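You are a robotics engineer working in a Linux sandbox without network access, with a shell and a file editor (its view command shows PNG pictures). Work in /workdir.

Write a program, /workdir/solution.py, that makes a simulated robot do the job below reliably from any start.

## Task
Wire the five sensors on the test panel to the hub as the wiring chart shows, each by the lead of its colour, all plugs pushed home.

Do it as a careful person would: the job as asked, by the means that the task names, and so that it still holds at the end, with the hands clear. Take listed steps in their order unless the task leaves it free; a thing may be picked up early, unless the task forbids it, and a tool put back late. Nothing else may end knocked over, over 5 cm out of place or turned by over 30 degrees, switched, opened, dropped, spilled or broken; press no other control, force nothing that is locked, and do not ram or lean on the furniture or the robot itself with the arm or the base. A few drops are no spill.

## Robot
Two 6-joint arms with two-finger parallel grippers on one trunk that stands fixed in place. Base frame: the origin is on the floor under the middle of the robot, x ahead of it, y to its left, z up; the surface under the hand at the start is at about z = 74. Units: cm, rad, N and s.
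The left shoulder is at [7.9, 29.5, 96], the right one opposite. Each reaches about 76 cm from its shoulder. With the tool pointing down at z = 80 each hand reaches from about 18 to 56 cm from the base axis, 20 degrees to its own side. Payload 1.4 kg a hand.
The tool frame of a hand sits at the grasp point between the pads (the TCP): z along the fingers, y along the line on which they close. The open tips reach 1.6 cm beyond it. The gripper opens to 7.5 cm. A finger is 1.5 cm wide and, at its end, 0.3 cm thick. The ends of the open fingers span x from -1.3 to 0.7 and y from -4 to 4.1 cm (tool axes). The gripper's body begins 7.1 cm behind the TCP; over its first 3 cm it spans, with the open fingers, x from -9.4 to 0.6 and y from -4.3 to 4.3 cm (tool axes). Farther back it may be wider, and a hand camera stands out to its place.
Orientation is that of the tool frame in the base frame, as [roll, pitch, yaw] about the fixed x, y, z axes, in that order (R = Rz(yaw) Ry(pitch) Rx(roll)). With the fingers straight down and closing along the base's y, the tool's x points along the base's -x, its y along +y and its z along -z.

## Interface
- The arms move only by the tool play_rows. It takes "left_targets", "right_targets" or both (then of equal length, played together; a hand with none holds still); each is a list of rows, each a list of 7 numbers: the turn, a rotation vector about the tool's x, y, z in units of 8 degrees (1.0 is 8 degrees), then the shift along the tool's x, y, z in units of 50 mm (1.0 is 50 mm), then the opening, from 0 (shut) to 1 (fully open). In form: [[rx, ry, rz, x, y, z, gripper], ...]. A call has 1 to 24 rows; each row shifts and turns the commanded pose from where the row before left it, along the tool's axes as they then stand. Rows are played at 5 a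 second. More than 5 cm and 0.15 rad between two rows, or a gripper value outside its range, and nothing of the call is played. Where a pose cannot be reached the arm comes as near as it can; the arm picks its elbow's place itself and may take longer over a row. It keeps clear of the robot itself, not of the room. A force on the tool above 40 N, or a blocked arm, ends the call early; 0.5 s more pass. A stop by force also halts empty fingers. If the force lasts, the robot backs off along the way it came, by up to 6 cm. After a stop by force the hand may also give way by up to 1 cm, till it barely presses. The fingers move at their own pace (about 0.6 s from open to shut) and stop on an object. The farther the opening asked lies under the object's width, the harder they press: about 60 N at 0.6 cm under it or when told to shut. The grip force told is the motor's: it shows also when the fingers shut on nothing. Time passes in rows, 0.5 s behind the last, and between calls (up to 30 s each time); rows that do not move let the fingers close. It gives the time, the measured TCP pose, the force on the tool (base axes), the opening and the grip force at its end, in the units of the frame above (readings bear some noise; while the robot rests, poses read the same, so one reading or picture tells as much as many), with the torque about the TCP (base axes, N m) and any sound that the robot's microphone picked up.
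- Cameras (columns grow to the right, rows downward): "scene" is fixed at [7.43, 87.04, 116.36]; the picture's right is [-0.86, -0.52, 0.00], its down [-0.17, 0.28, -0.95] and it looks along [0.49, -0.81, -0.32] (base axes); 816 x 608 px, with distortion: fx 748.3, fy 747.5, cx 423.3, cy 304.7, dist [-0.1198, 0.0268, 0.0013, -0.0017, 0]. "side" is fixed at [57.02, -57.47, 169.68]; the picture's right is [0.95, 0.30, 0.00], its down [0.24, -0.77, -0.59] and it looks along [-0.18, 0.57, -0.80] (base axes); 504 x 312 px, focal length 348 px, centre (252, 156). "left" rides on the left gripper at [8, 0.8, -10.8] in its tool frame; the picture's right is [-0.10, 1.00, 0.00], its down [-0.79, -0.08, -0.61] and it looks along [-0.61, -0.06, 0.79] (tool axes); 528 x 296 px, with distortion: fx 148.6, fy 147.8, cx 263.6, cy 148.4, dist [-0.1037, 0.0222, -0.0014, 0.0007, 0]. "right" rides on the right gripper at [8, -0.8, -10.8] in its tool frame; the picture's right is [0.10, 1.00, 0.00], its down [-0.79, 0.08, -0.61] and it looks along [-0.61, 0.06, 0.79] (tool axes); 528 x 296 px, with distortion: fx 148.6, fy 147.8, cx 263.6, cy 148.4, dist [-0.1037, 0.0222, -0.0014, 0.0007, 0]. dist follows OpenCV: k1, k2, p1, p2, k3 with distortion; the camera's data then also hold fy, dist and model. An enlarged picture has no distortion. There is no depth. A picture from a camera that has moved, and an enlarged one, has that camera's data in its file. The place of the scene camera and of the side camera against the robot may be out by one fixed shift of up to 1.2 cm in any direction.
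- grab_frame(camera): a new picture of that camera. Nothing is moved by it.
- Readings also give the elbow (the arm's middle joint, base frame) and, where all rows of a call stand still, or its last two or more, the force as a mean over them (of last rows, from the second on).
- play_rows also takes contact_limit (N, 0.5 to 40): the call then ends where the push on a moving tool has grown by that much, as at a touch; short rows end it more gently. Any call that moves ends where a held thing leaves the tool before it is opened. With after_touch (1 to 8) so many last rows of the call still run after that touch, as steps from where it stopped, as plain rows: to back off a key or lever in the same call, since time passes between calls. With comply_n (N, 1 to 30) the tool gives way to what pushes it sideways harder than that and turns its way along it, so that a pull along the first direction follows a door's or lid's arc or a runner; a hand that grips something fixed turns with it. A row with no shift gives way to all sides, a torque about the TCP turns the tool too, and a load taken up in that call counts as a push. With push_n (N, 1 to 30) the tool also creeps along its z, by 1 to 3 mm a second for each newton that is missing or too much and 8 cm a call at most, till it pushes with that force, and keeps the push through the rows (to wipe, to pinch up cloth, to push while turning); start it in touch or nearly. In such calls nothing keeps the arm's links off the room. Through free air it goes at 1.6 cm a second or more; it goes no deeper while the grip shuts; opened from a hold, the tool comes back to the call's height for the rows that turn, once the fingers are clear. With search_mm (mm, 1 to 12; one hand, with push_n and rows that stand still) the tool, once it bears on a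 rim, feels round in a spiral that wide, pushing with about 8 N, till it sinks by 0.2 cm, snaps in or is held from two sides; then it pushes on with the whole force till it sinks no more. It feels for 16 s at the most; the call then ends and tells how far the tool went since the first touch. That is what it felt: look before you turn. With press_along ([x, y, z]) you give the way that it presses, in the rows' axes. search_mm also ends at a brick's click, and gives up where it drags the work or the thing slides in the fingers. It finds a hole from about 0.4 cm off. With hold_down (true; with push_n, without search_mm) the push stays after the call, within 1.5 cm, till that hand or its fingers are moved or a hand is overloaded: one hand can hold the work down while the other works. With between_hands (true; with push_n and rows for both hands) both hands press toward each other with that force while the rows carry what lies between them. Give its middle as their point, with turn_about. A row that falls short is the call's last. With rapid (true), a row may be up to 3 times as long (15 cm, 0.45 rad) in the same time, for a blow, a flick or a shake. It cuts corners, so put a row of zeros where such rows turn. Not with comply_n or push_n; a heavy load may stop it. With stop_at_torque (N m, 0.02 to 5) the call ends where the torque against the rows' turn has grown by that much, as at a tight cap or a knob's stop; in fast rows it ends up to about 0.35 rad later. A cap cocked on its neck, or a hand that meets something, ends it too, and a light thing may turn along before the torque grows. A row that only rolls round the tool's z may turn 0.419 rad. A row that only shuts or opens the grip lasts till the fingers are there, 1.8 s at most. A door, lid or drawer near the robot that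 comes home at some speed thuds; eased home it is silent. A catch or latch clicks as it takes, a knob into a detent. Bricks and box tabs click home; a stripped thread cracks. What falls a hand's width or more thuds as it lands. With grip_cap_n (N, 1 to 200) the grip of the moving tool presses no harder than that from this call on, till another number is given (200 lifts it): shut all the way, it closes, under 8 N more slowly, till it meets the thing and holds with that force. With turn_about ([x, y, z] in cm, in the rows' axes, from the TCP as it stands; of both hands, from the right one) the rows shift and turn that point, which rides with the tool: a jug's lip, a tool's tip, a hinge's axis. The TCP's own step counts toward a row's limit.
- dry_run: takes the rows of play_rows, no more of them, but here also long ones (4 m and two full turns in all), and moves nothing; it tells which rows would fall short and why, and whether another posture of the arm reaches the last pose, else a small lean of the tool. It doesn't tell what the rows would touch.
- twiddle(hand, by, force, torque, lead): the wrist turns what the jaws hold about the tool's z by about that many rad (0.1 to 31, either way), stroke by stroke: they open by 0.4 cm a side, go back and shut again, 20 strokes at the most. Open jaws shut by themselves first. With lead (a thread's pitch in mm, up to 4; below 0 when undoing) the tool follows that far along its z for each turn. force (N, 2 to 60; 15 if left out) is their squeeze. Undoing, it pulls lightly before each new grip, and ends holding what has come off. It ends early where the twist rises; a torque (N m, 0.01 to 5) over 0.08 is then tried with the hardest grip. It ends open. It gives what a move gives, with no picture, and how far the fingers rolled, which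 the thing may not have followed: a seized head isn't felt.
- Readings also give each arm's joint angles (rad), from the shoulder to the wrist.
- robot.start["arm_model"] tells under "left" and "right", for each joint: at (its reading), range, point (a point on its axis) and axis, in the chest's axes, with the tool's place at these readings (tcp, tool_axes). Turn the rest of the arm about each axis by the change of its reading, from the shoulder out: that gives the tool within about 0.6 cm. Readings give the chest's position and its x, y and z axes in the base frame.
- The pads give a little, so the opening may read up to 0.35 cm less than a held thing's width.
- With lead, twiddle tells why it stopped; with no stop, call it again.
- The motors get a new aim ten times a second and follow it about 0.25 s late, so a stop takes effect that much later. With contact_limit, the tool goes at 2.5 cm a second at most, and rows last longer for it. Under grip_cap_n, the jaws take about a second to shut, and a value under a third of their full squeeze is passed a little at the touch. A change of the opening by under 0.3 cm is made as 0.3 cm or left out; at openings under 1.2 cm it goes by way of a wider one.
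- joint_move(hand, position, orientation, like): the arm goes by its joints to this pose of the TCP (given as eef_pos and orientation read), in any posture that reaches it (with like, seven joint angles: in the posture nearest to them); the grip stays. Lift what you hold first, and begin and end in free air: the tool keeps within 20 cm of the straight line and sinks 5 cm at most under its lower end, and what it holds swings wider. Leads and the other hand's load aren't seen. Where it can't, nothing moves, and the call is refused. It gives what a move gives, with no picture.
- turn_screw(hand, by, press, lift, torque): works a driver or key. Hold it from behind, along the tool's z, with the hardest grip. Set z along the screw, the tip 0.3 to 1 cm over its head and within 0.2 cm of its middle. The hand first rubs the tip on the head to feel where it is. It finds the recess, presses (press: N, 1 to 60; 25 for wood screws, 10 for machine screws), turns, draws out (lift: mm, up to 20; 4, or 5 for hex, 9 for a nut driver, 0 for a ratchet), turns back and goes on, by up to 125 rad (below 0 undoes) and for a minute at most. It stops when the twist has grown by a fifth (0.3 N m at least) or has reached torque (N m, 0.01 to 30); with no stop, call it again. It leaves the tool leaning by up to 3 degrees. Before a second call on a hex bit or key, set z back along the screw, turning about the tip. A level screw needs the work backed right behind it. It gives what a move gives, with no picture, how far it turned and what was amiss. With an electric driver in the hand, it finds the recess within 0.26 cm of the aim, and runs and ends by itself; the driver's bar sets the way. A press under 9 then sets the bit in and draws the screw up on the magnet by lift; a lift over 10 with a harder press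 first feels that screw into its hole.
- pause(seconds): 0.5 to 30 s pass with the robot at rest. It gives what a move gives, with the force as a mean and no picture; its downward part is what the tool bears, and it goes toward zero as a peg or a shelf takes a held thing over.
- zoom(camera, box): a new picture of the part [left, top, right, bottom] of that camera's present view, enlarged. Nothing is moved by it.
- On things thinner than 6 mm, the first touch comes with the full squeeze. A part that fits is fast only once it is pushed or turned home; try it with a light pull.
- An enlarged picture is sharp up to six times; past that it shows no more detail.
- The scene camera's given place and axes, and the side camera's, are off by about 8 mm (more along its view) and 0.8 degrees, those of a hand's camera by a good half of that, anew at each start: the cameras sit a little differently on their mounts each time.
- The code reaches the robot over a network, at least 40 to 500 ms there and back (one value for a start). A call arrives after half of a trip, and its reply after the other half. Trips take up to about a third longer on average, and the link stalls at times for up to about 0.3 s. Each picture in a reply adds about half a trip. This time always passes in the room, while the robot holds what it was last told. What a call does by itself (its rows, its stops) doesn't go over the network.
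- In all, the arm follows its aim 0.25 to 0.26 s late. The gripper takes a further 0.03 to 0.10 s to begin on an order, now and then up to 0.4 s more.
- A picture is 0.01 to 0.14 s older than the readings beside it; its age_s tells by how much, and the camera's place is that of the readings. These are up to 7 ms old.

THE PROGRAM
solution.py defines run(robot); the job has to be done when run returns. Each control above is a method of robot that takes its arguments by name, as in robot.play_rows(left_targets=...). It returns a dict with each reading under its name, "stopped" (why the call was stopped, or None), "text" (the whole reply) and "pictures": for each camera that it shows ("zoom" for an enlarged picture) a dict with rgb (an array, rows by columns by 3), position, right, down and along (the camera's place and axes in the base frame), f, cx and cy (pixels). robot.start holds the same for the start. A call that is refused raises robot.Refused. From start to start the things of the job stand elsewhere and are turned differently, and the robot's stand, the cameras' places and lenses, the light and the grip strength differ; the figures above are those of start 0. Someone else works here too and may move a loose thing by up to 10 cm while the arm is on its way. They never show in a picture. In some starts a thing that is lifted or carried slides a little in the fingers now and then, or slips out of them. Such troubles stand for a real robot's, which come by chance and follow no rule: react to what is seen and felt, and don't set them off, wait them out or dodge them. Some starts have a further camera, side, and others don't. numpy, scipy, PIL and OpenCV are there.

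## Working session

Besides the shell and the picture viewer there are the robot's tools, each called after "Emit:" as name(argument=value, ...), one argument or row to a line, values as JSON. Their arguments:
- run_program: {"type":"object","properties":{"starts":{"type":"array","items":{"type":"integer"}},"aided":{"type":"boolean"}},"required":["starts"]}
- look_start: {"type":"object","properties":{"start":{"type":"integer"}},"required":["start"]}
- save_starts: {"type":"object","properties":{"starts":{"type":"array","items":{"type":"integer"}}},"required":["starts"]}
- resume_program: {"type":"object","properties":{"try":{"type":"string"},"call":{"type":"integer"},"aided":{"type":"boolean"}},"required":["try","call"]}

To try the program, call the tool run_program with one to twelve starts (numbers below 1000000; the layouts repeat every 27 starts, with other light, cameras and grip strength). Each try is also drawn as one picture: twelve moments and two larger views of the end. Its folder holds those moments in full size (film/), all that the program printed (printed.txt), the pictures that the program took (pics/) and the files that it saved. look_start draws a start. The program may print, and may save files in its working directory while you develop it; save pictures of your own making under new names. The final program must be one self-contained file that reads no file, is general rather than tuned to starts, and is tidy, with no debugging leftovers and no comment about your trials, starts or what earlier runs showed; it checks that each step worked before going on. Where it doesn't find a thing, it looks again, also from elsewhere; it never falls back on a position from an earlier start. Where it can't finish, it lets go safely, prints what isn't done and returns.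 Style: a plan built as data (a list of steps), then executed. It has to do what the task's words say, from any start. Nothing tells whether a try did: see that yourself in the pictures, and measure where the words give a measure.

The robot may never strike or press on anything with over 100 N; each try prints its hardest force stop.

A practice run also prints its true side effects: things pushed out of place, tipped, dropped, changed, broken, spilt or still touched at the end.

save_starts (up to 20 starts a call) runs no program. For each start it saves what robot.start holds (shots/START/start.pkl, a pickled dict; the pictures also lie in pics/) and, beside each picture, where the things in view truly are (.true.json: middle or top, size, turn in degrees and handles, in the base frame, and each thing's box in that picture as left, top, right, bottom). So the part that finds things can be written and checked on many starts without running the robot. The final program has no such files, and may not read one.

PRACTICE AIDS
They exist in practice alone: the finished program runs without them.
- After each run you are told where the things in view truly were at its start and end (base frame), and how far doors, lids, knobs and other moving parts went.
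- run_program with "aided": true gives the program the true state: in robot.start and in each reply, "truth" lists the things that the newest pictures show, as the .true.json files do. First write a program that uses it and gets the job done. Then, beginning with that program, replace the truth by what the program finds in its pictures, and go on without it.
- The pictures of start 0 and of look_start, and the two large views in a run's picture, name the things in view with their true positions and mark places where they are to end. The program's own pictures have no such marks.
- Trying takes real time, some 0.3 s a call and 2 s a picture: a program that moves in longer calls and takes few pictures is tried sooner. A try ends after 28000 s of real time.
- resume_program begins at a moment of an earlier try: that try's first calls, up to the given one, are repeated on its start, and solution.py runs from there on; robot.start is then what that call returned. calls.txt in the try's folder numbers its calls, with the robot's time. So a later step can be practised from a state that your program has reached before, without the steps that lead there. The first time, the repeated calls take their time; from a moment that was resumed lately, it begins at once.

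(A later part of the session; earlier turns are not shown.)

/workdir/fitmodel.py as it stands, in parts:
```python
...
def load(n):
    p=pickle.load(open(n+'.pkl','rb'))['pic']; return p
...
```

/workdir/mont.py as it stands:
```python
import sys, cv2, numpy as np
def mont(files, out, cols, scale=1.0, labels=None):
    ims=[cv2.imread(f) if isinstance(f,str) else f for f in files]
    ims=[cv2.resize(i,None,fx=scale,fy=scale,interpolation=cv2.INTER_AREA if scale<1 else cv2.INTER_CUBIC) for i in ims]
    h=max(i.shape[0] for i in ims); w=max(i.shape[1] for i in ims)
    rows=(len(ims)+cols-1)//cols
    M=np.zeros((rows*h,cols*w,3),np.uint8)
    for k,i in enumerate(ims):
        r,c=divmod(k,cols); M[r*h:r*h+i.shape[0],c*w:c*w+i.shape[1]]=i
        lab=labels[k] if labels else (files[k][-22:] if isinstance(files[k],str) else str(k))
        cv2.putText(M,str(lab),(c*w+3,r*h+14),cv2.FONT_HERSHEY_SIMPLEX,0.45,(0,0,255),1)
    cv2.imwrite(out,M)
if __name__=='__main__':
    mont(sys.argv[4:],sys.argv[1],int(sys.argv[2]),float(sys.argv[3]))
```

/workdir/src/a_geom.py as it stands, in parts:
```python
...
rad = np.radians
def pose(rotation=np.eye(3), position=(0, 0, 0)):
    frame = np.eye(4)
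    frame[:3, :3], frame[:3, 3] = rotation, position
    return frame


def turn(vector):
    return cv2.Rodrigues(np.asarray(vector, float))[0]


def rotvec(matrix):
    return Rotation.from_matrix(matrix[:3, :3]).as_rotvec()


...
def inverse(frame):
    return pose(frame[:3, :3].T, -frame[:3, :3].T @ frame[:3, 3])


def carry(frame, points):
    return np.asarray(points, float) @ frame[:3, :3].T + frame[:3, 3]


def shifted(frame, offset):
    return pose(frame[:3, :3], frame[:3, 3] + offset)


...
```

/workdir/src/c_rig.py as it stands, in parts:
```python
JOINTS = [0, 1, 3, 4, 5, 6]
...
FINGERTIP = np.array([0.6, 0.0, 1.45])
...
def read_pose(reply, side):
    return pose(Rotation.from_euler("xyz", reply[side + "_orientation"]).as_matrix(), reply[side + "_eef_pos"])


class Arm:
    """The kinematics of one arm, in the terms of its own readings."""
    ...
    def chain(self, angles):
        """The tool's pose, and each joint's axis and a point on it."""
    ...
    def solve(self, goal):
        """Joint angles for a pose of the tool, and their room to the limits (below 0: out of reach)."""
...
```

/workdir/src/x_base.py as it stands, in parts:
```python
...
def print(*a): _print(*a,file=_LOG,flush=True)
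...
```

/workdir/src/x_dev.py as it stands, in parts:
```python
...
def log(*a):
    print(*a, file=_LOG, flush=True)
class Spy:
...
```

```bash
cd /workdir; R=$(ls -d runs/* | tail -1); cut -c1-420 $R/out.txt | sed "s/'name': //g; s/'size': \[1.5, 1.5, 4.5\], //g"; python3 mont.py tmp/a.png 4 0.6 $R/*_scene.png $R/*_side.png; python3 mont.py tmp/b.png 3 1 $R/[gi]?.png
```

```text
  [1 t=2.0 play_rows l n=7 ] [33.88, 33.74, 90.06] F=[0.2, -0.2, 1.2] gap=7.5  
  [2 t=3.1 play_rows l n=3 ] [33.85, 33.79, 90.07] F=[-0.16, -0.18, 0.21] gap=7.5  
  [4 t=4.6 play_rows l n=3 ] [33.89, 33.85, 90.04] F=[-0.08, -0.16, 0.01] gap=4.6  
  [6 t=6.0 play_rows l n=3 ] [33.91, 33.83, 90.03] F=[-0.27, -0.4, 0.13] gap=1.8  
tips True [-0.36 -0.27  0.77]
  [8 t=7.9 play_rows r n=6 ] [33.77, -34.0, 89.92] F=[0.2, 0.7, -0.1] gap=7.5  
  [9 t=9.1 play_rows r n=3 ] [33.77, -34.0, 89.92] F=[-0.4, 0.02, -0.02] gap=7.5  
  [11 t=10.5 play_rows r n=3 ] [33.81, -34.0, 89.91] F=[-1.04, 0.23, -0.16] gap=4.6  
  [13 t=12.0 play_rows r n=3 ] [33.85, -34.0, 89.91] F=[-0.78, -0.15, 0.04] gap=1.8  
tips True [-0.21 -0.32  0.02]
  [15 t=14.7 play_rows l n=10 ] [35.9, 9.99, 92.04] F=[0.3, -0.3, 0.1] gap=1.5  
sight True [49.25  6.38 78.23 -0.04] [ 0.   -0.17 -0.16 -0.93 -0.82  3.98]
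  [17 t=16.6 play_rows l n=4 ] [35.87, 7.83, 84.54] F=[0.3, 0.1, -0.1] gap=1.5  
sight True [49.31  6.88 78.06 -0.01] [ 0.01 -0.24  0.17 -1.06  0.08  4.99]
  [19 t=18.9 play_rows l n=8 ] [38.38, 26.96, 83.82] F=[-1.3, -0.1, 0.4] gap=1.5  
sight True [49.25  6.93 78.05 -0.01] [ 0.03 -0.32  0.04 -1.07 -0.13  5.28]
  [21 t=21.0 play_rows l n=7 ] [36.63, 19.35, 83.69] F=[-0.3, 0.7, -0.6] gap=1.5  
sight True [49.21  6.97 77.95 -0.  ] [ 0.03 -0.37  0.08 -1.26 -0.07  5.4 ]
  [23 t=23.7 play_rows l n=10 ] [27.46, 40.25, 96.06] F=[-0.5, -0.1, -1.0] gap=1.5  
  [24 t=26.3 play_rows r n=10 ] [36.18, -9.83, 92.41] F=[-0.5, 0.9, -1.1] gap=1.5  
sight True [49.32  7.19 78.03 -0.  ] [-0.14 -0.2   0.15 -0.49  0.08 -4.11]
  [26 t=29.1 play_rows r n=8 ] [36.19, 7.29, 84.54] F=[-1.0, -3.0, 1.3] gap=1.5  
sight True [49.38  7.31 77.97  0.  ] [-0.53 -0.07  0.08 -0.78 -0.37 -4.58]
  [28 t=31.4 play_rows r n=8 ] [37.95, -12.28, 83.85] F=[0.9, 1.1, -0.1] gap=1.5  
sight True [49.4   7.33 77.98  0.01] [-0.48 -0.17  0.14 -1.04 -0.28 -4.67]
  [30 t=33.5 play_rows r n=7 ] [36.85, -4.37, 84.33] F=[-0.6, -1.3, -0.3] gap=1.5  
sight True [49.36  7.29 77.98  0.  ] [-0.5  -0.29  0.12 -1.01 -0.15 -4.47]
  [32 t=37.1 play_rows r n=14 ] [27.74, -39.28, 96.09] F=[-0.7, -0.1, -0.8] gap=1.5  
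  [33 t=40.4 play_rows l n=14 ] [38.68, 6.19, 83.13] F=[-1.0, 1.1, -1.0] gap=3.5  
  [34 t=41.6 play_rows l n=3 ] [38.91, 5.85, 78.49] F=[-0.4, -0.5, -0.3] gap=3.5  
  [36 t=44.3 play_rows l n=12 {'contact_limit': 5}] [38.89, 5.87, 75.44] F=[-0.5, 0.2, 0.1] gap=3.5 stopped in row 10 (left hand): the force on the tool changed by as much as was asked; the commanded pose now lies on the row's line, as far along as the tool got ["stopped in row 10 (left hand): the force on the tool changed by as much as was asked; the commanded pose now lies on the row's line, as far along as the too
tip z [39.52  5.3  74.32] 73.98094261382518
  [39 t=46.4 play_rows l n=3 ] [38.86, 5.84, 75.45] F=[0.08, 0.02, -0.07] gap=1.38  
  [42 t=47.8 play_rows l n=3 ] [38.59, 6.2, 78.79] F=[0.2, -0.4, -1.5] gap=1.38  
  [45 t=49.7 play_rows l n=6 ] [43.73, 11.17, 78.81] F=[1.3, -1.6, -0.2] gap=1.38  
True
[{'yellow plug', 'centre': [45.6, 10.9, 78.2], 'yaw': -91.0, 'tilt': 90, 'foot_top_z': [77.4, 79.0]}, {'yellow plug', 'centre': [37.3, 0.0, 74.8], 'yaw': -133.0, 'tilt': 90, 'foot_top_z': [74.0, 75.6]}] [49.35 11.09 77.98]
  [47 t=50.8 play_rows l n=2 ] [43.97, 11.53, 78.74] F=[-0.4, 0.0, -0.6] gap=1.38  
True
[{'yellow plug', 'centre': [45.8, 11.3, 78.2], 'yaw': -91.0, 'tilt': 91, 'foot_top_z': [77.4, 79.0]}, {'yellow plug', 'centre': [37.4, 0.0, 74.8], 'yaw': -134.0, 'tilt': 90, 'foot_top_z': [74.0, 75.6]}] [49.34 11.06 77.94]
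  [51 t=52.2 play_rows l n=2 ] [44.78, 11.53, 78.53] F=[-1.3, 0.8, 0.3] gap=1.38  
[{'yellow plug', 'centre': [46.6, 11.3, 78.0], 'yaw': -90.0, 'tilt': 90, 'foot_top_z': [77.2, 78.8]}, {'yellow plug', 'centre': [37.4, 0.0, 74.8], 'yaw': -138.0, 'tilt': 90, 'foot_top_z': [74.0, 75.6]}]
  [53 t=57.2 play_rows l n=8 {'push_n': 20, 'search_mm': 5, 'press_along': [-0.79, -0.01, 0.61]}] [45.39, 11.63, 79.11] F=[-8.62, 1.47, 5.93] gap=1.37 stopped in row 8 (left hand): it sank and bears again, or is held from two sides; the commanded pose is now the measured one ['the left tool went since the first touch: [0.49, 0.06, 0.36]', 'stopped in row 8 (left hand): it sank and bears again, or is held from two sid
[{'yellow plug', 'centre': [47.1, 11.4, 78.2], 'yaw': -92.0, 'tilt': 84, 'foot_top_z': [77.2, 79.2]}, {'yellow plug', 'centre': [37.4, -0.1, 74.8], 'yaw': -141.0, 'tilt': 90, 'foot_top_z': [73.9, 75.6]}]
  [56 t=59.6 play_rows l n=8 {'push_n': 30, 'press_along': [-0.79, -0.01, 0.61]}] [45.73, 11.68, 79.28] F=[-11.28, 1.79, 8.89] gap=1.37  
[{'yellow plug', 'centre': [47.1, 11.4, 78.3], 'yaw': -93.0, 'tilt': 82, 'foot_top_z': [77.1, 79.4]}, {'yellow plug', 'centre': [37.2, -0.3, 74.8], 'yaw': -142.0, 'tilt': 90, 'foot_top_z': [73.8, 75.8]}]
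  [58 t=60.6 play_rows l n=2 ] [45.64, 11.62, 79.26] F=[-13.01, 0.57, 11.76] gap=2.38 stopped in row 1 (left hand): the force on the tool passed its limit at 40 N (the readings are from after the stop); the commanded pose is now the measured one ['stops so far: 1, the hardest at 40 N', 'stopped in row 1 (left hand): the force on the tool passed its limit at 40 N (the readings are from after the stop); the commanded p
  [59 t=62.5 play_rows l n=7 ] [41.05, 11.71, 92.97] F=[1.0, -0.2, -1.4] gap=2.38  ['stops so far: 1, the hardest at 40 N']
[{'yellow plug', 'centre': [47.0, 11.4, 77.9], 'yaw': -93.0, 'tilt': 92, 'foot_top_z': [77.0, 78.8]}, {'yellow plug', 'centre': [37.5, 0.0, 74.7], 'yaw': -142.0, 'tilt': 90, 'foot_top_z': [74.0, 75.5]}]
```

View /workdir/tmp/a.png

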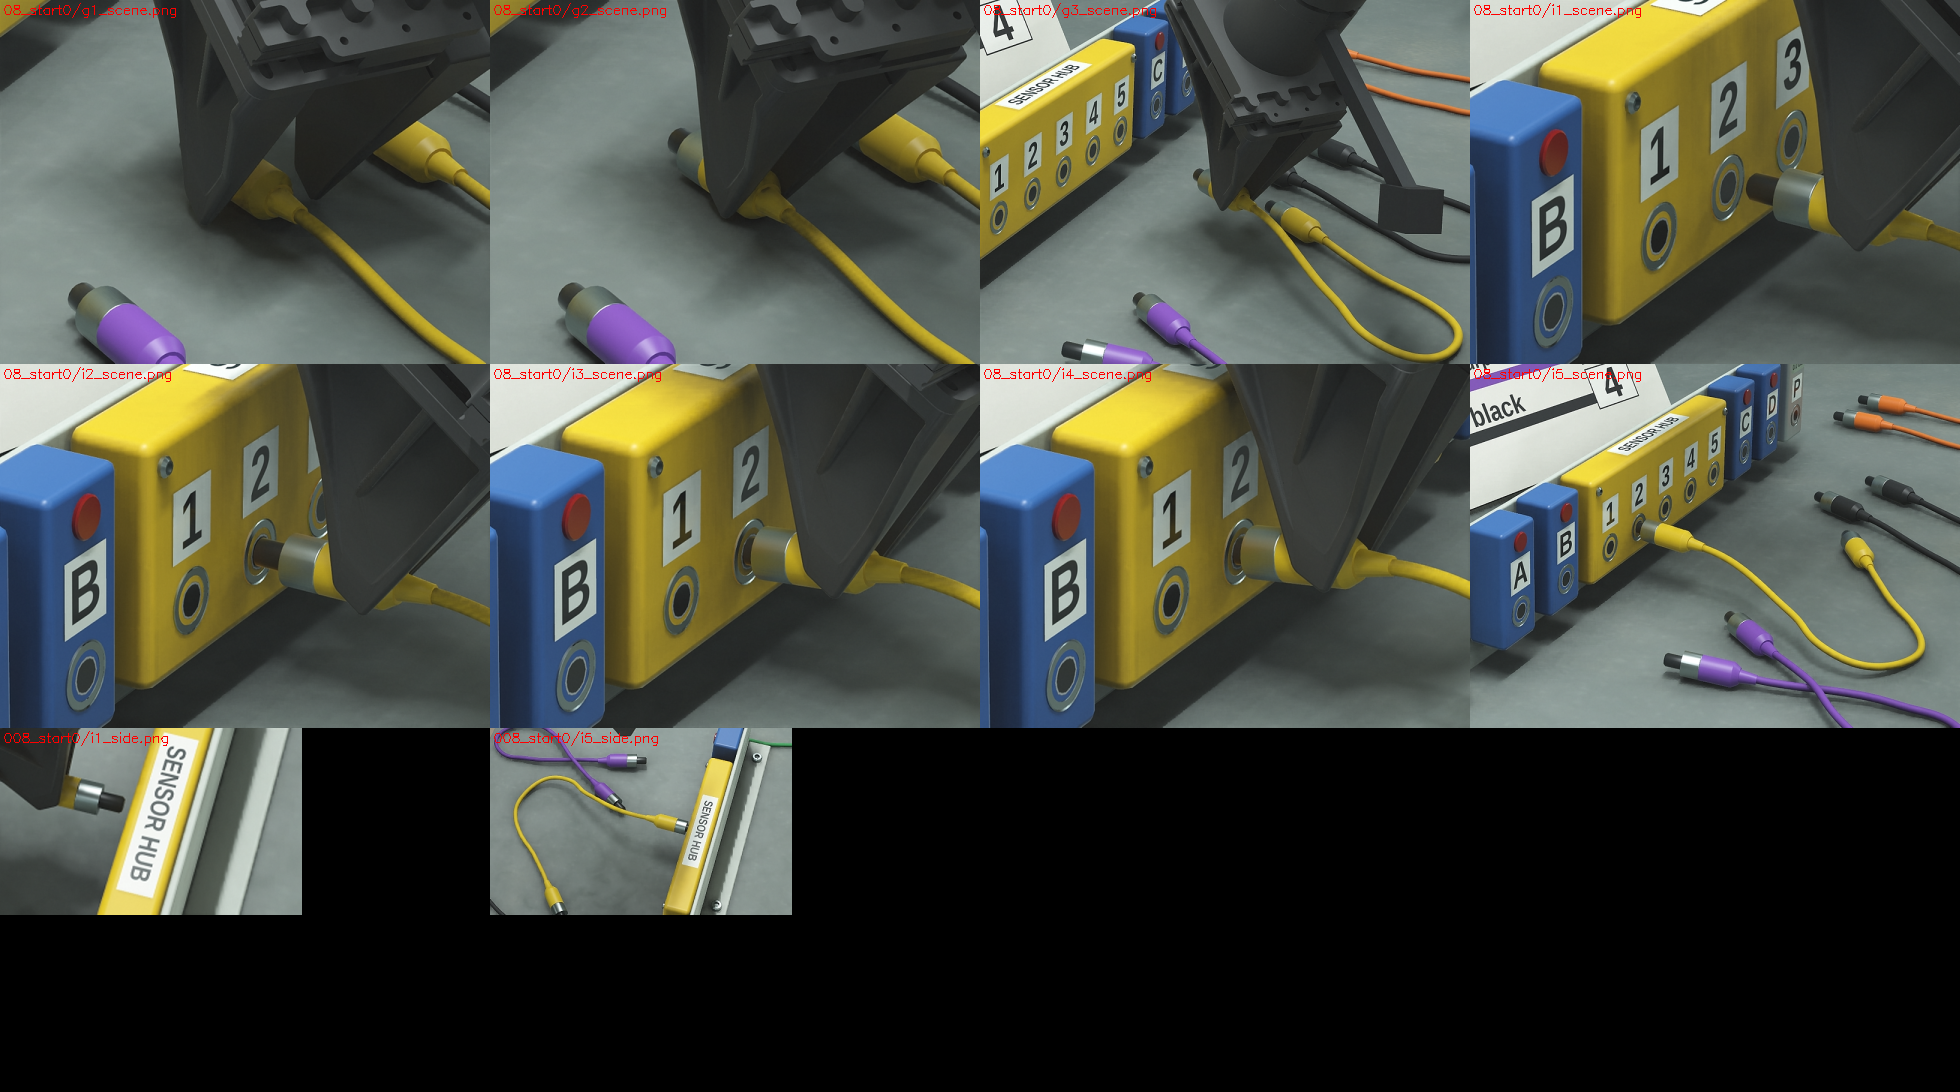

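View /workdir/tmp/b.png

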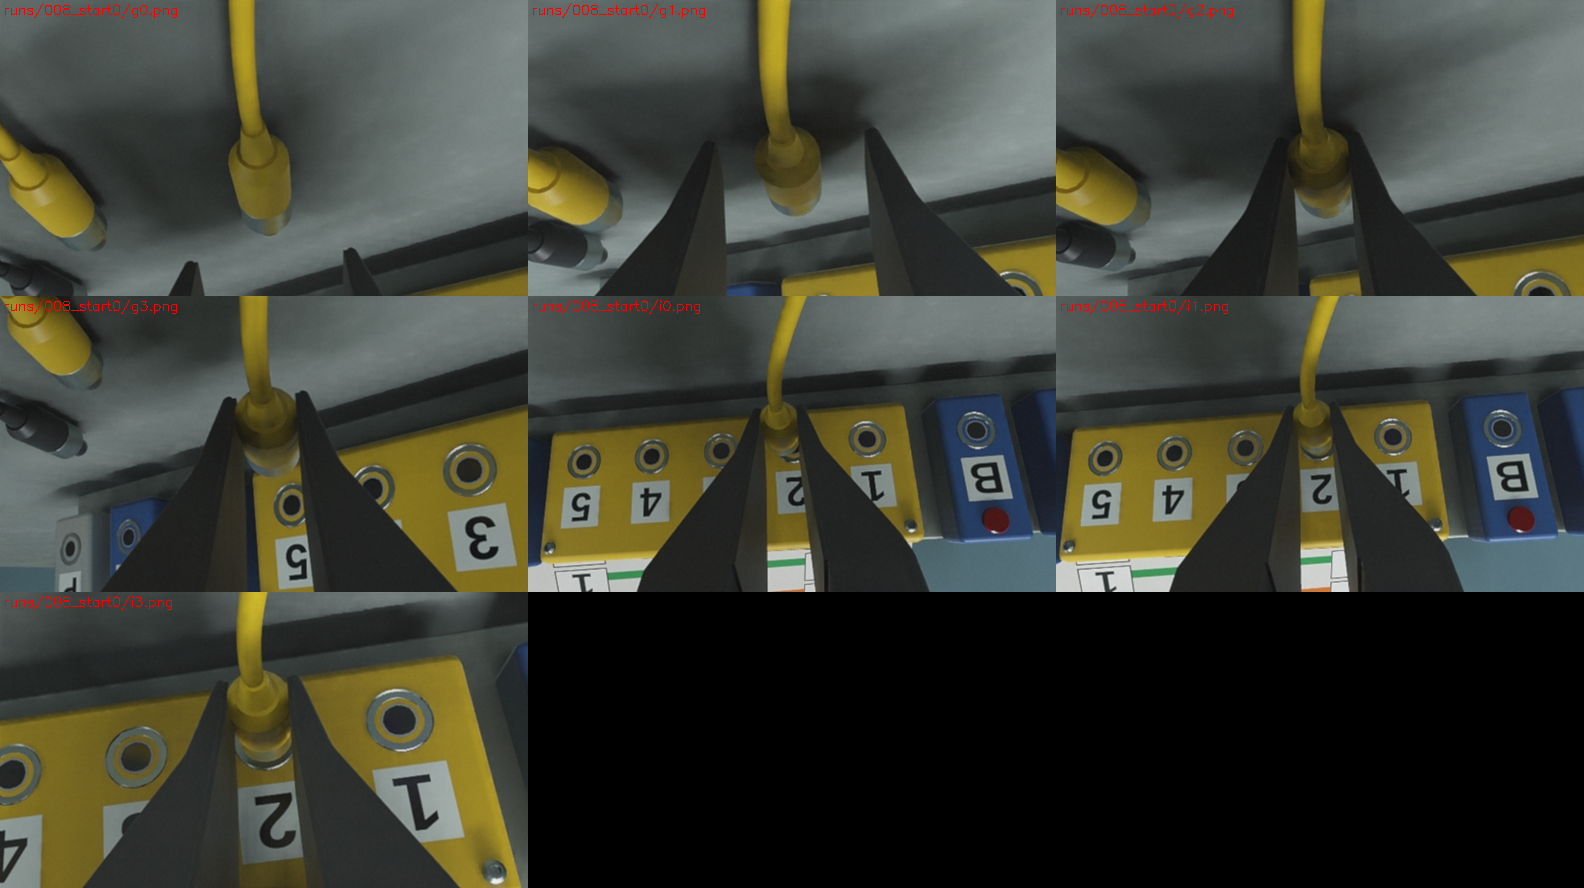

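```bash
cd /workdir; cat > src/x_exp2.py <<'E'
def run(robot):
    import os
    log(os.path.exists('/workdir/shots/0/start.pkl'), [k for k in robot.start if not k.startswith(('left','right'))], list(robot.start['pictures']))
    r=Spy(robot); f=np.array([-0.79,-0.01,0.61]); up=np.array([-0.61,0,-0.79])
    def tp(): log('      ',[(t['centre'],t['yaw'],t['tilt']) for t in r.truth if t['name']=='yellow plug' and t['centre'][2]>76])
    for k in range(9):
        a=r.play_rows(left_targets=[[0,0,0,*map(float,f*0.15/5),0]]*2+[[0]*7]*3); log('      ',a['left_orientation'],a['left_wrist_torque']); tp()
        if a['stopped']: break
    z=r.zoom(camera='scene',box=[380,330,450,385]); cv2.imwrite('e.png',z['pictures']['zoom']['rgb'][...,::-1]); tp()
E
cat src/a_geom.py src/x_dev.py src/x_exp2.py > solution.py; sed -n 49,54p runs/008_start0/calls.txt
```

```text
49 51.1 s zoom
50 51.2 s zoom
51 52.2 s play_rows
52 52.2 s zoom
53 57.2 s play_rows
54 57.3 s zoom
```

Emit:
resume_program(
  try="008_start0",
  call=51,
  aided=true,
)

```text
start 0: the program ran to its end; ended at 66 s after 10 calls; force stops 0; side effects: yellow lead a is still touched; picture: runs/009_start0/film.png
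truly, at the start (base frame, cm): yellow lead middle [30.1, 8.0, 74.3]; yellow plug middle [40.3, 4.8, 74.7], turned -122.0 degrees; yellow plug middle [37.2, 0.1, 74.7], turned -123.0 degrees; orange lead middle [36.6, -28.4, 74.3]; orange plug middle [47.0, -26.0, 74.7], turned -92.0 degrees; orange plug middle [46.8, -31.6, 74.7], turned -92.0 degrees; green lead middle [55.1, 32.4, 74.3]; green plug middle [62.8, 39.2, 74.7], turned -57.0 degrees; green plug middle [65.8, 34.5, 74.7], turned -57.0 degrees; purple lead middle [29.8, 20.1, 74.6]; purple plug middle [39.2, 21.0, 74.9], turned 103.0 degrees; purple plug middle [38.9, 15.3, 74.7], turned 56.0 degrees; black lead middle [30.8, -5.2, 74.3]; black plug middle [41.4, -6.6, 74.7], turned -113.0 degrees; black plug middle [39.2, -11.8, 74.7], turned -113.0 degrees
truly, at the end (base frame, cm): yellow lead middle [34.3, 10.9, 75.6]; yellow plug middle [47.1, 11.3, 78.1], turned -91.0 degrees; yellow plug middle [37.5, 0.0, 74.8], turned -140.0 degrees; orange lead middle [36.6, -28.4, 74.3]; orange plug middle [47.0, -26.0, 74.7], turned -92.0 degrees; orange plug middle [46.8, -31.6, 74.7], turned -92.0 degrees; green lead middle [55.1, 32.4, 74.3]; green plug middle [62.8, 39.2, 74.7], turned -57.0 degrees; green plug middle [65.8, 34.5, 74.7], turned -57.0 degrees; purple lead middle [29.8, 20.1, 74.6]; purple plug middle [39.2, 21.0, 74.9], turned 103.0 degrees; purple plug middle [38.9, 15.3, 74.7], turned 56.0 degrees; black lead middle [30.8, -5.2, 74.3]; black plug middle [41.4, -6.6, 74.7], turned -113.0 degrees; black plug middle [39.2, -11.8, 74.7], turned -113.0 degrees; wiring chart middle [73.6, 2.2, 87.3], turned -102.0 degrees
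```

```bash
cd /workdir; R=$(ls -d runs/* | tail -1); echo $R; cut -c1-320 $R/out.txt
```

```text
runs/009_start0
True ['stopped', 'text', 'time_s', 'chest position', 'chest axes', 'truth', 'pictures', 'arm_model'] []
  [1 t=53.7 play_rows l n=5 ] [44.87, 11.55, 78.58] F=[-2.34, 0.26, 1.1] gap=1.38  
       [3.056, 0.632, 3.018] [0.01, -0.03, 0.01]
       [([46.7, 11.3, 78.0], -90.0, 90)]
  [2 t=55.3 play_rows l n=5 ] [44.91, 11.57, 78.6] F=[-3.88, 0.46, 2.35] gap=1.38  
       [3.054, 0.623, 3.012] [-0.01, -0.11, -0.02]
       [([46.7, 11.3, 78.0], -90.0, 90)]
  [3 t=56.9 play_rows l n=5 ] [44.99, 11.56, 78.65] F=[-4.89, 0.83, 3.44] gap=1.38  
       [3.051, 0.614, 3.007] [-0.05, -0.11, 0.06]
       [([46.7, 11.3, 78.0], -91.0, 89)]
  [4 t=58.4 play_rows l n=5 ] [45.04, 11.58, 78.67] F=[-5.17, 0.89, 3.58] gap=1.38  
       [3.049, 0.607, 3.003] [0.02, -0.12, 0.04]
       [([46.8, 11.3, 78.0], -91.0, 89)]
  [5 t=60.0 play_rows l n=5 ] [45.1, 11.63, 78.68] F=[-7.79, 1.73, 5.82] gap=1.37  
       [3.049, 0.598, 3.0] [-0.03, -0.2, 0.04]
       [([46.8, 11.3, 78.0], -91.0, 88)]
  [6 t=61.5 play_rows l n=5 ] [45.15, 11.63, 78.73] F=[-8.09, 1.1, 6.41] gap=1.37  
       [3.042, 0.589, 2.995] [0.04, -0.17, 0.06]
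       [([46.9, 11.3, 78.1], -91.0, 88)]
  [7 t=63.1 play_rows l n=5 ] [45.19, 11.61, 78.76] F=[-8.98, 1.34, 7.18] gap=1.37  
       [3.037, 0.579, 2.991] [0.01, -0.24, 0.0]
       [([46.9, 11.3, 78.1], -91.0, 87)]
  [8 t=64.7 play_rows l n=5 ] [45.23, 11.62, 78.78] F=[-9.46, 1.19, 7.56] gap=1.37  
       [3.035, 0.572, 2.988] [-0.01, -0.23, 0.01]
       [([46.9, 11.3, 78.1], -91.0, 87)]
  [9 t=66.3 play_rows l n=5 ] [45.41, 11.62, 78.82] F=[-10.31, 1.29, 8.06] gap=1.37  
       [3.033, 0.565, 2.986] [0.0, -0.23, 0.04]
       [([47.1, 11.3, 78.1], -91.0, 87)]
       [([47.1, 11.3, 78.1], -91.0, 87)]
```

```bash
cd /workdir; cat > src/x_exp3.py <<'E'
def run(robot):
    r=Spy(robot); out=[robot.start]
    for d in ([-0.79,0,.61],[-1,0,0],[0,1,0],[0,-1,0],[0,-1,0],[0,1,0],[-1,0,0],[-1,0,0]):
        rows=[[0,0,0,*map(float,np.array(d)*0.5/5),0]]*3+[[0]*7]*5
        a=r.play_rows(left_targets=rows); out.append((rows,a)); log('      ',a['left_orientation'],a['left_wrist_torque'],[(t['centre'],t['yaw'],t['tilt']) for t in r.truth if t['name']=='yellow plug' and t['centre'][2]>76])
        if a['stopped']: break
        z=r.zoom(camera='scene',box=[380,330,450,385]); cv2.imwrite(f'e{len(out)}.png',z['pictures']['zoom']['rgb'][...,::-1])
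    pickle.dump(out,open('k.pkl','wb'))
E
cat src/a_geom.py src/x_dev.py src/x_exp3.py > solution.py
```

```text
(no output)
```

Emit:
resume_program(
  try="008_start0",
  call=51,
  aided=true,
)

```text
start 0: the program ran to its end; ended at 70 s after 16 calls; force stops 0; side effects: yellow lead a is still touched; picture: runs/010_start0/film.png
truly, at the start (base frame, cm): yellow lead middle [30.1, 8.0, 74.3]; yellow plug middle [40.3, 4.8, 74.7], turned -122.0 degrees; yellow plug middle [37.2, 0.1, 74.7], turned -123.0 degrees; orange lead middle [36.6, -28.4, 74.3]; orange plug middle [47.0, -26.0, 74.7], turned -92.0 degrees; orange plug middle [46.8, -31.6, 74.7], turned -92.0 degrees; green lead middle [55.1, 32.4, 74.3]; green plug middle [62.8, 39.2, 74.7], turned -57.0 degrees; green plug middle [65.8, 34.5, 74.7], turned -57.0 degrees; purple lead middle [29.8, 20.1, 74.6]; purple plug middle [39.2, 21.0, 74.9], turned 103.0 degrees; purple plug middle [38.9, 15.3, 74.7], turned 56.0 degrees; black lead middle [30.8, -5.2, 74.3]; black plug middle [41.4, -6.6, 74.7], turned -113.0 degrees; black plug middle [39.2, -11.8, 74.7], turned -113.0 degrees
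truly, at the end (base frame, cm): yellow lead middle [34.3, 10.9, 76.2]; yellow plug middle [47.1, 11.4, 78.3], turned -92.0 degrees; yellow plug middle [37.3, -0.2, 74.8], turned -142.0 degrees; orange lead middle [36.6, -28.4, 74.3]; orange plug middle [47.0, -26.0, 74.7], turned -92.0 degrees; orange plug middle [46.8, -31.6, 74.7], turned -92.0 degrees; green lead middle [55.1, 32.4, 74.3]; green plug middle [62.8, 39.2, 74.7], turned -57.0 degrees; green plug middle [65.8, 34.5, 74.7], turned -57.0 degrees; purple lead middle [29.8, 20.1, 74.6]; purple plug middle [39.2, 21.0, 74.9], turned 103.0 degrees; purple plug middle [38.9, 15.3, 74.7], turned 56.0 degrees; black lead middle [30.8, -5.2, 74.3]; black plug middle [41.4, -6.6, 74.7], turned -113.0 degrees; black plug middle [39.2, -11.8, 74.7], turned -113.0 degrees; wiring chart middle [73.6, 2.2, 87.3], turned -102.0 degrees
```

```bash
cd /workdir; R=$(ls -d runs/* | tail -1); echo $R; cut -c1-220 $R/out.txt; cat > t_k.py <<'E'
import pickle,sys
exec(''.join(open(f'src/{n}.py').read() for n in ['a_geom','b_panel','c_rig']))
np.set_printoptions(precision=3,suppress=True,linewidth=170)
st=pickle.load(open('shots/0/start.pkl','rb')); arm=Arm(st,'left')
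out=pickle.load(open(sys.argv[1]+'/k.pkl','rb')); C=read_pose(out[0],'left'); A=[];B=[]
for rows,a in out[1:]:
    for r in rows: C=C@pose(turn(np.array(r[:3])*rad(8)),np.array(r[3:6])*5)
    q=np.array(a['left_joint angles'])[JOINTS]; qc=arm.solve(C)[0]; T,ax,pt=arm.chain(q)
    tau=np.cross(ax,T[:3,3]-pt)@np.array(a['left_mean force'])/100+ax@a['left_wrist_torque']
    A.append(q-qc);B.append(tau); print(q-qc,tau)
A=np.array(A);B=np.array(B)
for j in range(6): print(j,np.polyfit(A[:,j],B[:,j],1))
E
python3 t_k.py $R
```

```text
runs/010_start0
  [1 t=54.3 play_rows l n=8 ] [45.08, 11.6, 78.71] F=[-7.13, 0.93, 5.4] gap=1.38  
       [3.04, 0.595, 2.997] [0.01, -0.15, 0.03] [([46.8, 11.3, 78.0], -91.0, 88)]
  [3 t=56.6 play_rows l n=8 ] [45.28, 11.66, 78.93] F=[-7.75, 0.63, 4.05] gap=1.38  
       [3.04, 0.553, 2.988] [-0.03, -0.1, 0.02] [([46.9, 11.4, 78.1], -92.0, 86)]
  [5 t=58.9 play_rows l n=8 ] [45.43, 11.87, 78.92] F=[-6.89, -2.15, 5.11] gap=1.37  
       [3.081, 0.555, 2.986] [0.03, -0.12, -0.09] [([47.0, 11.4, 78.2], -93.0, 86)]
  [7 t=61.2 play_rows l n=8 ] [45.39, 11.68, 78.95] F=[-7.2, 1.42, 4.45] gap=1.37  
       [3.051, 0.556, 2.984] [0.01, -0.09, 0.0] [([47.0, 11.4, 78.1], -92.0, 86)]
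  [9 t=63.4 play_rows l n=8 ] [45.34, 11.37, 78.96] F=[-7.84, 3.37, 4.97] gap=1.37  
       [3.002, 0.55, 2.983] [0.02, -0.14, 0.06] [([47.1, 11.3, 78.1], -90.0, 86)]
  [11 t=65.7 play_rows l n=8 ] [45.44, 11.64, 78.96] F=[-6.46, -0.36, 5.79] gap=1.37  
       [3.028, 0.553, 2.985] [0.02, -0.12, 0.02] [([47.1, 11.3, 78.1], -91.0, 86)]
  [13 t=68.0 play_rows l n=8 ] [45.52, 11.63, 79.11] F=[-7.8, 0.75, 2.3] gap=1.37  
       [3.032, 0.513, 2.979] [0.05, -0.11, 0.02] [([47.1, 11.3, 78.2], -92.0, 84)]
  [15 t=70.2 play_rows l n=8 ] [45.62, 11.67, 79.34] F=[-8.94, 0.84, 1.44] gap=1.37  
       [3.032, 0.47, 2.974] [0.02, -0.04, 0.03] [([47.1, 11.4, 78.3], -92.0, 81)]
[ 0.009 -0.018  0.002  0.063 -0.002 -0.002] [ 0.917 -1.191  1.052  0.922 -0.07  -0.011]
[ 0.009 -0.015  0.01   0.089 -0.017 -0.004] [ 1.151 -0.568  1.577  1.209 -0.272  0.026]
[ 0.021 -0.003 -0.004  0.08  -0.049  0.002] [ 2.186 -1.339  0.513  0.656 -0.638  0.025]
[ 0.004 -0.015  0.013  0.079 -0.031 -0.011] [ 0.761 -0.721  1.464  1.18  -0.097 -0.047]
[-0.005 -0.018  0.012  0.101  0.005 -0.014] [ 0.073 -0.724  1.862  1.479  0.257 -0.096]
[ 0.013 -0.006 -0.003  0.1   -0.007 -0.002] [ 1.308 -1.556  0.485  0.724 -0.228  0.029]
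[ 0.015 -0.003  0.012  0.118 -0.022  0.001] [ 1.116  0.188  2.096  1.442 -0.253 -0.01 ]
[ 0.017  0.001  0.022  0.146 -0.036  0.003] [ 1.272  0.754  2.75   1.832 -0.402  0.022]
0 [67.522  0.402]
1 [44.386 -0.213]
2 [83.606  0.793]
3 [11.605  0.054]
4 [11.902  0.025]
5 [6.296 0.013]
```

```bash
cd /workdir; cat > src/x_exp3.py <<'E'
def run(robot):
    r=Spy(robot); st=pickle.load(open('/workdir/shots/0/start.pkl','rb')); arm=Arm(st,'left')
    a=robot.start; C=read_pose(a,'left'); K=np.array([80,80,80,11,11,11.])
    T0=C.copy(); out=[a]
    for F in (4,8,12,16,20,24,28,14,0):
        T=read_pose(a,'left'); goal=shifted(T0,[T[0,3]-T0[0,3],0,0])
        q=arm.solve(goal)[0]; _,ax,pt=arm.chain(q); P=carry(goal,FINGERTIP)+[1,0,.6]
        N=arm.chain(q+np.cross(ax,P-pt)@[F,0,0]/100/K)[0]
        spin=rotvec(inverse(C)@N); way=N[:3,3]-C[:3,3]; n=int(max(3,np.linalg.norm(spin)/.05))
        rows=[[*map(float,np.r_[np.degrees(spin)/8,way@C[:3,:3]@turn(spin*k/n)/5]/n),0] for k in range(n)]+[[0]*7]*3
        C=N
        a=r.play_rows(left_targets=rows); out.append((rows,a)); log('    ',F,a['left_orientation'],a['left_wrist_torque'],[(t['centre'],t['yaw'],t['tilt']) for t in r.truth if t['name']=='yellow plug' and t['centre'][2]>76])
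        z=r.zoom(camera='scene',box=[380,330,450,385]); cv2.imwrite(f'e{len(out)}.png',z['pictures']['zoom']['rgb'][...,::-1])
        if a['stopped']: break
    pickle.dump(out,open('k.pkl','wb'))
E
cat src/a_geom.py src/b_panel.py src/c_rig.py src/x_dev.py src/x_exp3.py > solution.py
```

```text
(no output)
```

Emit:
resume_program(
  try="008_start0",
  call=51,
  aided=true,
)

```text
start 0: the program ran to its end; ended at 60 s after 8 calls; force stops 0; side effects: yellow lead a is still touched; picture: runs/011_start0/film.png
truly, at the start (base frame, cm): yellow lead middle [30.1, 8.0, 74.3]; yellow plug middle [40.3, 4.8, 74.7], turned -122.0 degrees; yellow plug middle [37.2, 0.1, 74.7], turned -123.0 degrees; orange lead middle [36.6, -28.4, 74.3]; orange plug middle [47.0, -26.0, 74.7], turned -92.0 degrees; orange plug middle [46.8, -31.6, 74.7], turned -92.0 degrees; green lead middle [55.1, 32.4, 74.3]; green plug middle [62.8, 39.2, 74.7], turned -57.0 degrees; green plug middle [65.8, 34.5, 74.7], turned -57.0 degrees; purple lead middle [29.8, 20.1, 74.6]; purple plug middle [39.2, 21.0, 74.9], turned 103.0 degrees; purple plug middle [38.9, 15.3, 74.7], turned 56.0 degrees; black lead middle [30.8, -5.2, 74.3]; black plug middle [41.4, -6.6, 74.7], turned -113.0 degrees; black plug middle [39.2, -11.8, 74.7], turned -113.0 degrees
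truly, at the end (base frame, cm): yellow lead middle [34.7, 11.0, 75.5]; yellow plug middle [47.6, 11.3, 78.0], turned -91.0 degrees; yellow plug middle [37.5, 0.0, 74.7], turned -141.0 degrees; orange lead middle [36.6, -28.4, 74.3]; orange plug middle [47.0, -26.0, 74.7], turned -92.0 degrees; orange plug middle [46.8, -31.6, 74.7], turned -92.0 degrees; green lead middle [55.1, 32.4, 74.3]; green plug middle [62.8, 39.2, 74.7], turned -57.0 degrees; green plug middle [65.8, 34.5, 74.7], turned -57.0 degrees; purple lead middle [29.8, 20.1, 74.6]; purple plug middle [39.2, 21.0, 74.9], turned 103.0 degrees; purple plug middle [38.9, 15.3, 74.7], turned 56.0 degrees; black lead middle [30.8, -5.2, 74.3]; black plug middle [41.4, -6.6, 74.7], turned -113.0 degrees; black plug middle [39.2, -11.8, 74.7], turned -113.0 degrees; wiring chart middle [73.6, 2.2, 87.3], turned -102.0 degrees
```

```bash
cd /workdir; R=$(ls -d runs/* | tail -1); echo $R; cut -c1-260 $R/out.txt; python3 t_k.py $R; python3 mont.py tmp/a.png 4 0.5 $R/e[2-9].png
```

```text
runs/011_start0
  [1 t=53.9 play_rows l n=6 ] [45.07, 11.59, 78.61] F=[-4.03, -0.1, -0.27] gap=1.38  
     4 [3.063, 0.64, 3.021] [0.01, 0.04, 0.0] [([46.8, 11.3, 78.0], -90.0, 90)]
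  [3 t=55.8 play_rows l n=6 ] [45.46, 11.64, 78.65] F=[-7.67, 0.11, -1.49] gap=1.38  
     8 [3.07, 0.642, 3.026] [-0.03, 0.09, 0.0] [([47.1, 11.3, 78.0], -91.0, 90)]
  [5 t=57.7 play_rows l n=6 ] [45.71, 11.67, 78.71] F=[-11.74, 0.24, -1.27] gap=1.38  
     12 [3.061, 0.642, 3.019] [0.04, 0.13, -0.04] [([47.2, 11.3, 78.0], -91.0, 90)]
  [7 t=60.0 play_rows l n=6 ] [45.83, 11.58, 78.64] F=[-13.44, -0.02, -1.45] gap=1.37 stopped in row 6 (left hand): the arm was blocked; the commanded pose is now the measured one ['heard: snap', 'stops so far: 1', 'stopped in row 6 (left hand): the arm was bl
     16 [3.061, 0.624, 3.012] [0.06, 0.09, -0.01] [([47.6, 11.3, 78.0], -91.0, 90)]
[ 0.002  0.013  0.006  0.076 -0.029 -0.005] [ 0.779  0.749  1.485  0.826 -0.292  0.012]
[ 0.008  0.017  0.027  0.143 -0.06  -0.004] [ 1.365  1.842  3.145  1.69  -0.576  0.042]
[ 0.021  0.023  0.049  0.218 -0.076 -0.003] [ 2.095  2.447  4.578  2.535 -0.788 -0.026]
[ 0.03   0.036  0.053  0.314 -0.109 -0.004] [ 2.488  2.747  5.139  2.846 -0.899  0.009]
0 [59.459  0.788]
1 [76.386  0.229]
2 [76.143  1.017]
3 [8.532 0.372]
4 [ 7.811 -0.104]
5 [-22.989  -0.078]
```

View /workdir/tmp/a.png

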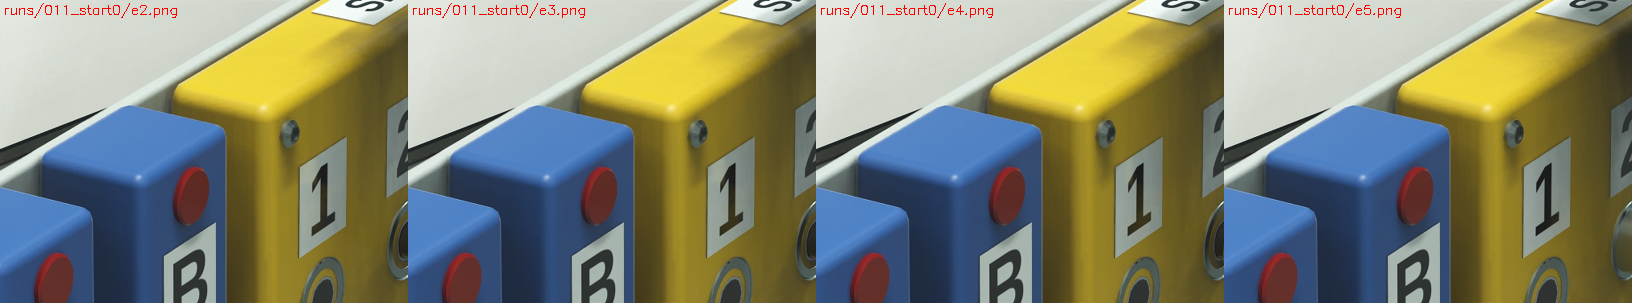

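```bash
cd /workdir; cat > src/x_exp3.py <<'E'
def run(robot):
    r=Spy(robot); st=pickle.load(open('/workdir/shots/0/start.pkl','rb')); arm=Arm(st,'left')
    a=robot.start; C=read_pose(a,'left'); K=np.array([80,80,80,10,10,10.])
    T0=C.copy(); k0=0
    for Fs in ([5,10,14,18,18,18,12,6,0,0],[6,12,18,24,24,24,24,24,18,12,6,0,0],[4,8,12,12,12,12],[14,14,14],[16,16,16],[18,18,18],[20,20,20],[0]*3,[-2,-4,-4,-4],[-6,-6,-6],[-8]*3,[-10]*3,[-12]*3):
        T=read_pose(a,'left'); goal=shifted(T0,[T[0,3]-T0[0,3],0,0])
        q=arm.solve(goal)[0]; _,ax,pt=arm.chain(q); P=carry(goal,FINGERTIP)+[1,0,.6]; rows=[]
        for F in Fs:
            N=arm.chain(q+np.cross(ax,P-pt)@[F,0,0]/100/K)[0]
            spin=rotvec(inverse(C)@N); way=N[:3,3]-C[:3,3]; n=int(np.ceil(max(1,np.linalg.norm(spin)/.14,np.linalg.norm(way)/4.8)))
            rows+=[[*map(float,np.r_[np.degrees(spin)/8,way@C[:3,:3]@turn(spin*k/n)/5]/n),0] for k in range(n)]
            C=N
        a=r.play_rows(left_targets=rows); log('    ',Fs,a['left_contact_force'],a['left_orientation'],[(t['centre'],t['yaw'],t['tilt']) for t in r.truth if t['name']=='yellow plug' and t['centre'][2]>76])
        if k0==0: log(a.keys())
        if a['stopped']:
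            a=r.pause(seconds=0.5); C=read_pose(a,'left')
        z=r.zoom(camera='scene',box=[400,355,460,400]); cv2.imwrite(f'e{k0:02d}.png',z['pictures']['zoom']['rgb'][...,::-1]); k0+=1
E
cat src/a_geom.py src/b_panel.py src/c_rig.py src/x_dev.py src/x_exp3.py > solution.py
```

```text
(no output)
```

Emit:
resume_program(
  try="008_start0",
  call=51,
  aided=true,
)

```text
start 0: the program ran to its end; ended at 83 s after 30 calls; force stops 0; side effects: yellow lead a is still touched; picture: runs/012_start0/film.png
truly, at the start (base frame, cm): yellow lead middle [30.1, 8.0, 74.3]; yellow plug middle [40.3, 4.8, 74.7], turned -122.0 degrees; yellow plug middle [37.2, 0.1, 74.7], turned -123.0 degrees; orange lead middle [36.6, -28.4, 74.3]; orange plug middle [47.0, -26.0, 74.7], turned -92.0 degrees; orange plug middle [46.8, -31.6, 74.7], turned -92.0 degrees; green lead middle [55.1, 32.4, 74.3]; green plug middle [62.8, 39.2, 74.7], turned -57.0 degrees; green plug middle [65.8, 34.5, 74.7], turned -57.0 degrees; purple lead middle [29.8, 20.1, 74.6]; purple plug middle [39.2, 21.0, 74.9], turned 103.0 degrees; purple plug middle [38.9, 15.3, 74.7], turned 56.0 degrees; black lead middle [30.8, -5.2, 74.3]; black plug middle [41.4, -6.6, 74.7], turned -113.0 degrees; black plug middle [39.2, -11.8, 74.7], turned -113.0 degrees
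truly, at the end (base frame, cm): yellow lead middle [34.6, 10.9, 75.4]; yellow plug middle [47.4, 11.3, 78.0], turned -89.0 degrees; yellow plug middle [37.5, 0.0, 74.7], turned -141.0 degrees; orange lead middle [36.6, -28.4, 74.3]; orange plug middle [47.0, -26.0, 74.7], turned -92.0 degrees; orange plug middle [46.8, -31.6, 74.7], turned -92.0 degrees; green lead middle [55.1, 32.4, 74.3]; green plug middle [62.8, 39.2, 74.7], turned -57.0 degrees; green plug middle [65.8, 34.5, 74.7], turned -57.0 degrees; purple lead middle [29.8, 20.1, 74.6]; purple plug middle [39.2, 21.0, 74.9], turned 103.0 degrees; purple plug middle [38.9, 15.3, 74.7], turned 56.0 degrees; black lead middle [30.8, -5.2, 74.3]; black plug middle [41.4, -6.6, 74.7], turned -113.0 degrees; black plug middle [39.2, -11.8, 74.7], turned -113.0 degrees; wiring chart middle [73.6, 2.2, 87.3], turned -102.0 degrees
```

```bash
cd /workdir; R=$(ls -d runs/* | tail -1); echo $R; cut -c1-260 $R/out.txt;  python3 mont.py tmp/a.png 4 0.5 $R/e0[01].png $R/e1[12].png
```

```text
runs/012_start0
  [1 t=55.3 play_rows l n=13 ] [45.23, 11.4, 78.54] F=[-0.4, 1.5, 1.0] gap=1.38  
     [5, 10, 14, 18, 18, 18, 12, 6, 0, 0] [-0.4, 1.5, 1.0] [3.063, 0.644, 3.018] [([47.1, 11.3, 78.0], -90.0, 90)]
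dict_keys(['stopped', 'text', 'time_s', 'left_eef_pos', 'left_orientation', 'left_contact_force', 'left_wrist_torque', 'left_opening', 'left_gripper_force', 'left_joint angles', 'left_elbow', 'right_eef_pos', 'right_orientation', 'right_contact_force', 'right_
  [3 t=60.2 play_rows l n=21 ] [45.74, 11.44, 78.56] F=[3.9, -0.9, -4.3] gap=1.37  ['heard: snap']
     [6, 12, 18, 24, 24, 24, 24, 24, 18, 12, 6, 0, 0] [3.9, -0.9, -4.3] [3.061, 0.646, 3.016] [([47.6, 11.3, 78.0], -90.0, 90)]
  [5 t=62.1 play_rows l n=6 ] [46.18, 11.61, 78.71] F=[-12.98, 0.47, -0.39] gap=1.37  
     [4, 8, 12, 12, 12, 12] [-12.1, 0.5, -2.0] [3.054, 0.649, 3.019] [([47.7, 11.3, 78.0], -90.0, 90)]
  [7 t=63.9 play_rows l n=3 ] [45.83, 11.57, 78.67] F=[-17.43, 1.68, 0.31] gap=1.37 stopped in row 3 (left hand): the arm was blocked; the commanded pose is now the measured one ['stops so far: 1', 'stopped in row 3 (left hand): the arm was blocked; the comman
     [14, 14, 14] [1.8, -1.3, -2.7] [3.054, 0.625, 3.013] [([47.6, 11.3, 78.0], -90.0, 89)]
  [8 t=64.9 pause r n=0 {'seconds': 0.5}] [27.78, -39.27, 96.12] F=[-0.02, 0.13, 0.04] gap=1.5  ['stops so far: 1']
  [10 t=67.3 play_rows l n=6 ] [45.83, 11.57, 78.57] F=[-16.18, -0.17, 1.64] gap=1.37 stopped in row 6 (left hand): the arm was blocked; the commanded pose is now the measured one ['stops so far: 2', 'stopped in row 6 (left hand): the arm was blocked; the comm
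     [16, 16, 16] [1.6, -0.5, -2.8] [3.065, 0.639, 3.019] [([47.6, 11.3, 78.0], -90.0, 90)]
  [11 t=68.3 pause r n=0 {'seconds': 0.5}] [27.78, -39.27, 96.12] F=[-0.08, 0.17, 0.05] gap=1.5  ['stops so far: 2']
  [13 t=70.7 play_rows l n=6 ] [45.82, 11.57, 78.57] F=[-17.47, 0.84, -0.77] gap=1.37 stopped in row 6 (left hand): the arm was blocked; the commanded pose is now the measured one ['stops so far: 3', 'stopped in row 6 (left hand): the arm was blocked; the comm
     [18, 18, 18] [1.6, -0.1, -2.2] [3.066, 0.635, 3.019] [([47.6, 11.3, 78.0], -90.0, 90)]
  [14 t=71.8 pause r n=0 {'seconds': 0.5}] [27.78, -39.27, 96.12] F=[-0.06, -0.01, -0.11] gap=1.5  ['stops so far: 3']
  [16 t=74.2 play_rows l n=6 ] [45.82, 11.57, 78.59] F=[-18.94, 0.71, -1.61] gap=1.37 stopped in row 6 (left hand): the arm was blocked; the commanded pose is now the measured one ['stops so far: 4', 'stopped in row 6 (left hand): the arm was blocked; the comm
     [20, 20, 20] [0.7, -0.5, -3.2] [3.065, 0.633, 3.018] [([47.6, 11.3, 78.0], -90.0, 90)]
  [17 t=75.2 pause r n=0 {'seconds': 0.5}] [27.78, -39.27, 96.12] F=[0.24, -0.23, -0.38] gap=1.5  ['stops so far: 4']
  [19 t=76.5 play_rows l n=3 ] [45.84, 11.55, 78.6] F=[-0.58, -0.58, 0.19] gap=1.37  ['stops so far: 4']
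     [0, 0, 0] [-0.8, 0.4, -0.5] [3.065, 0.636, 3.018] [([47.6, 11.3, 78.0], -90.0, 90)]
  [21 t=78.0 play_rows l n=4 ] [45.64, 11.33, 78.57] F=[3.43, -0.98, -0.03] gap=1.37  ['stops so far: 4']
     [-2, -4, -4, -4] [3.5, -1.7, -0.4] [3.065, 0.633, 3.014] [([47.6, 11.3, 78.0], -90.0, 90)]
  [23 t=79.2 play_rows l n=3 ] [45.57, 11.27, 78.54] F=[5.87, -1.27, 0.19] gap=1.37  ['stops so far: 4']
     [-6, -6, -6] [6.0, -0.9, 1.5] [3.073, 0.637, 3.021] [([47.6, 11.3, 78.0], -90.0, 90)]
  [25 t=80.5 play_rows l n=3 ] [45.4, 11.3, 78.45] F=[6.74, -0.45, 0.8] gap=1.37  ['stops so far: 4']
     [-8, -8, -8] [6.3, -0.4, -0.5] [3.072, 0.634, 3.023] [([47.6, 11.3, 78.0], -89.0, 90)]
  [27 t=81.8 play_rows l n=3 ] [45.31, 11.28, 78.42] F=[9.36, -1.33, 0.01] gap=1.37  ['stops so far: 4']
     [-10, -10, -10] [9.6, -0.6, 0.1] [3.073, 0.63, 3.021] [([47.6, 11.3, 78.0], -89.0, 90)]
  [29 t=83.1 play_rows l n=3 ] [45.11, 11.26, 78.38] F=[8.98, -0.65, 1.68] gap=1.37  ['stops so far: 4']
     [-12, -12, -12] [9.0, -1.3, 0.5] [3.073, 0.625, 3.025] [([47.4, 11.3, 78.0], -89.0, 90)]
```

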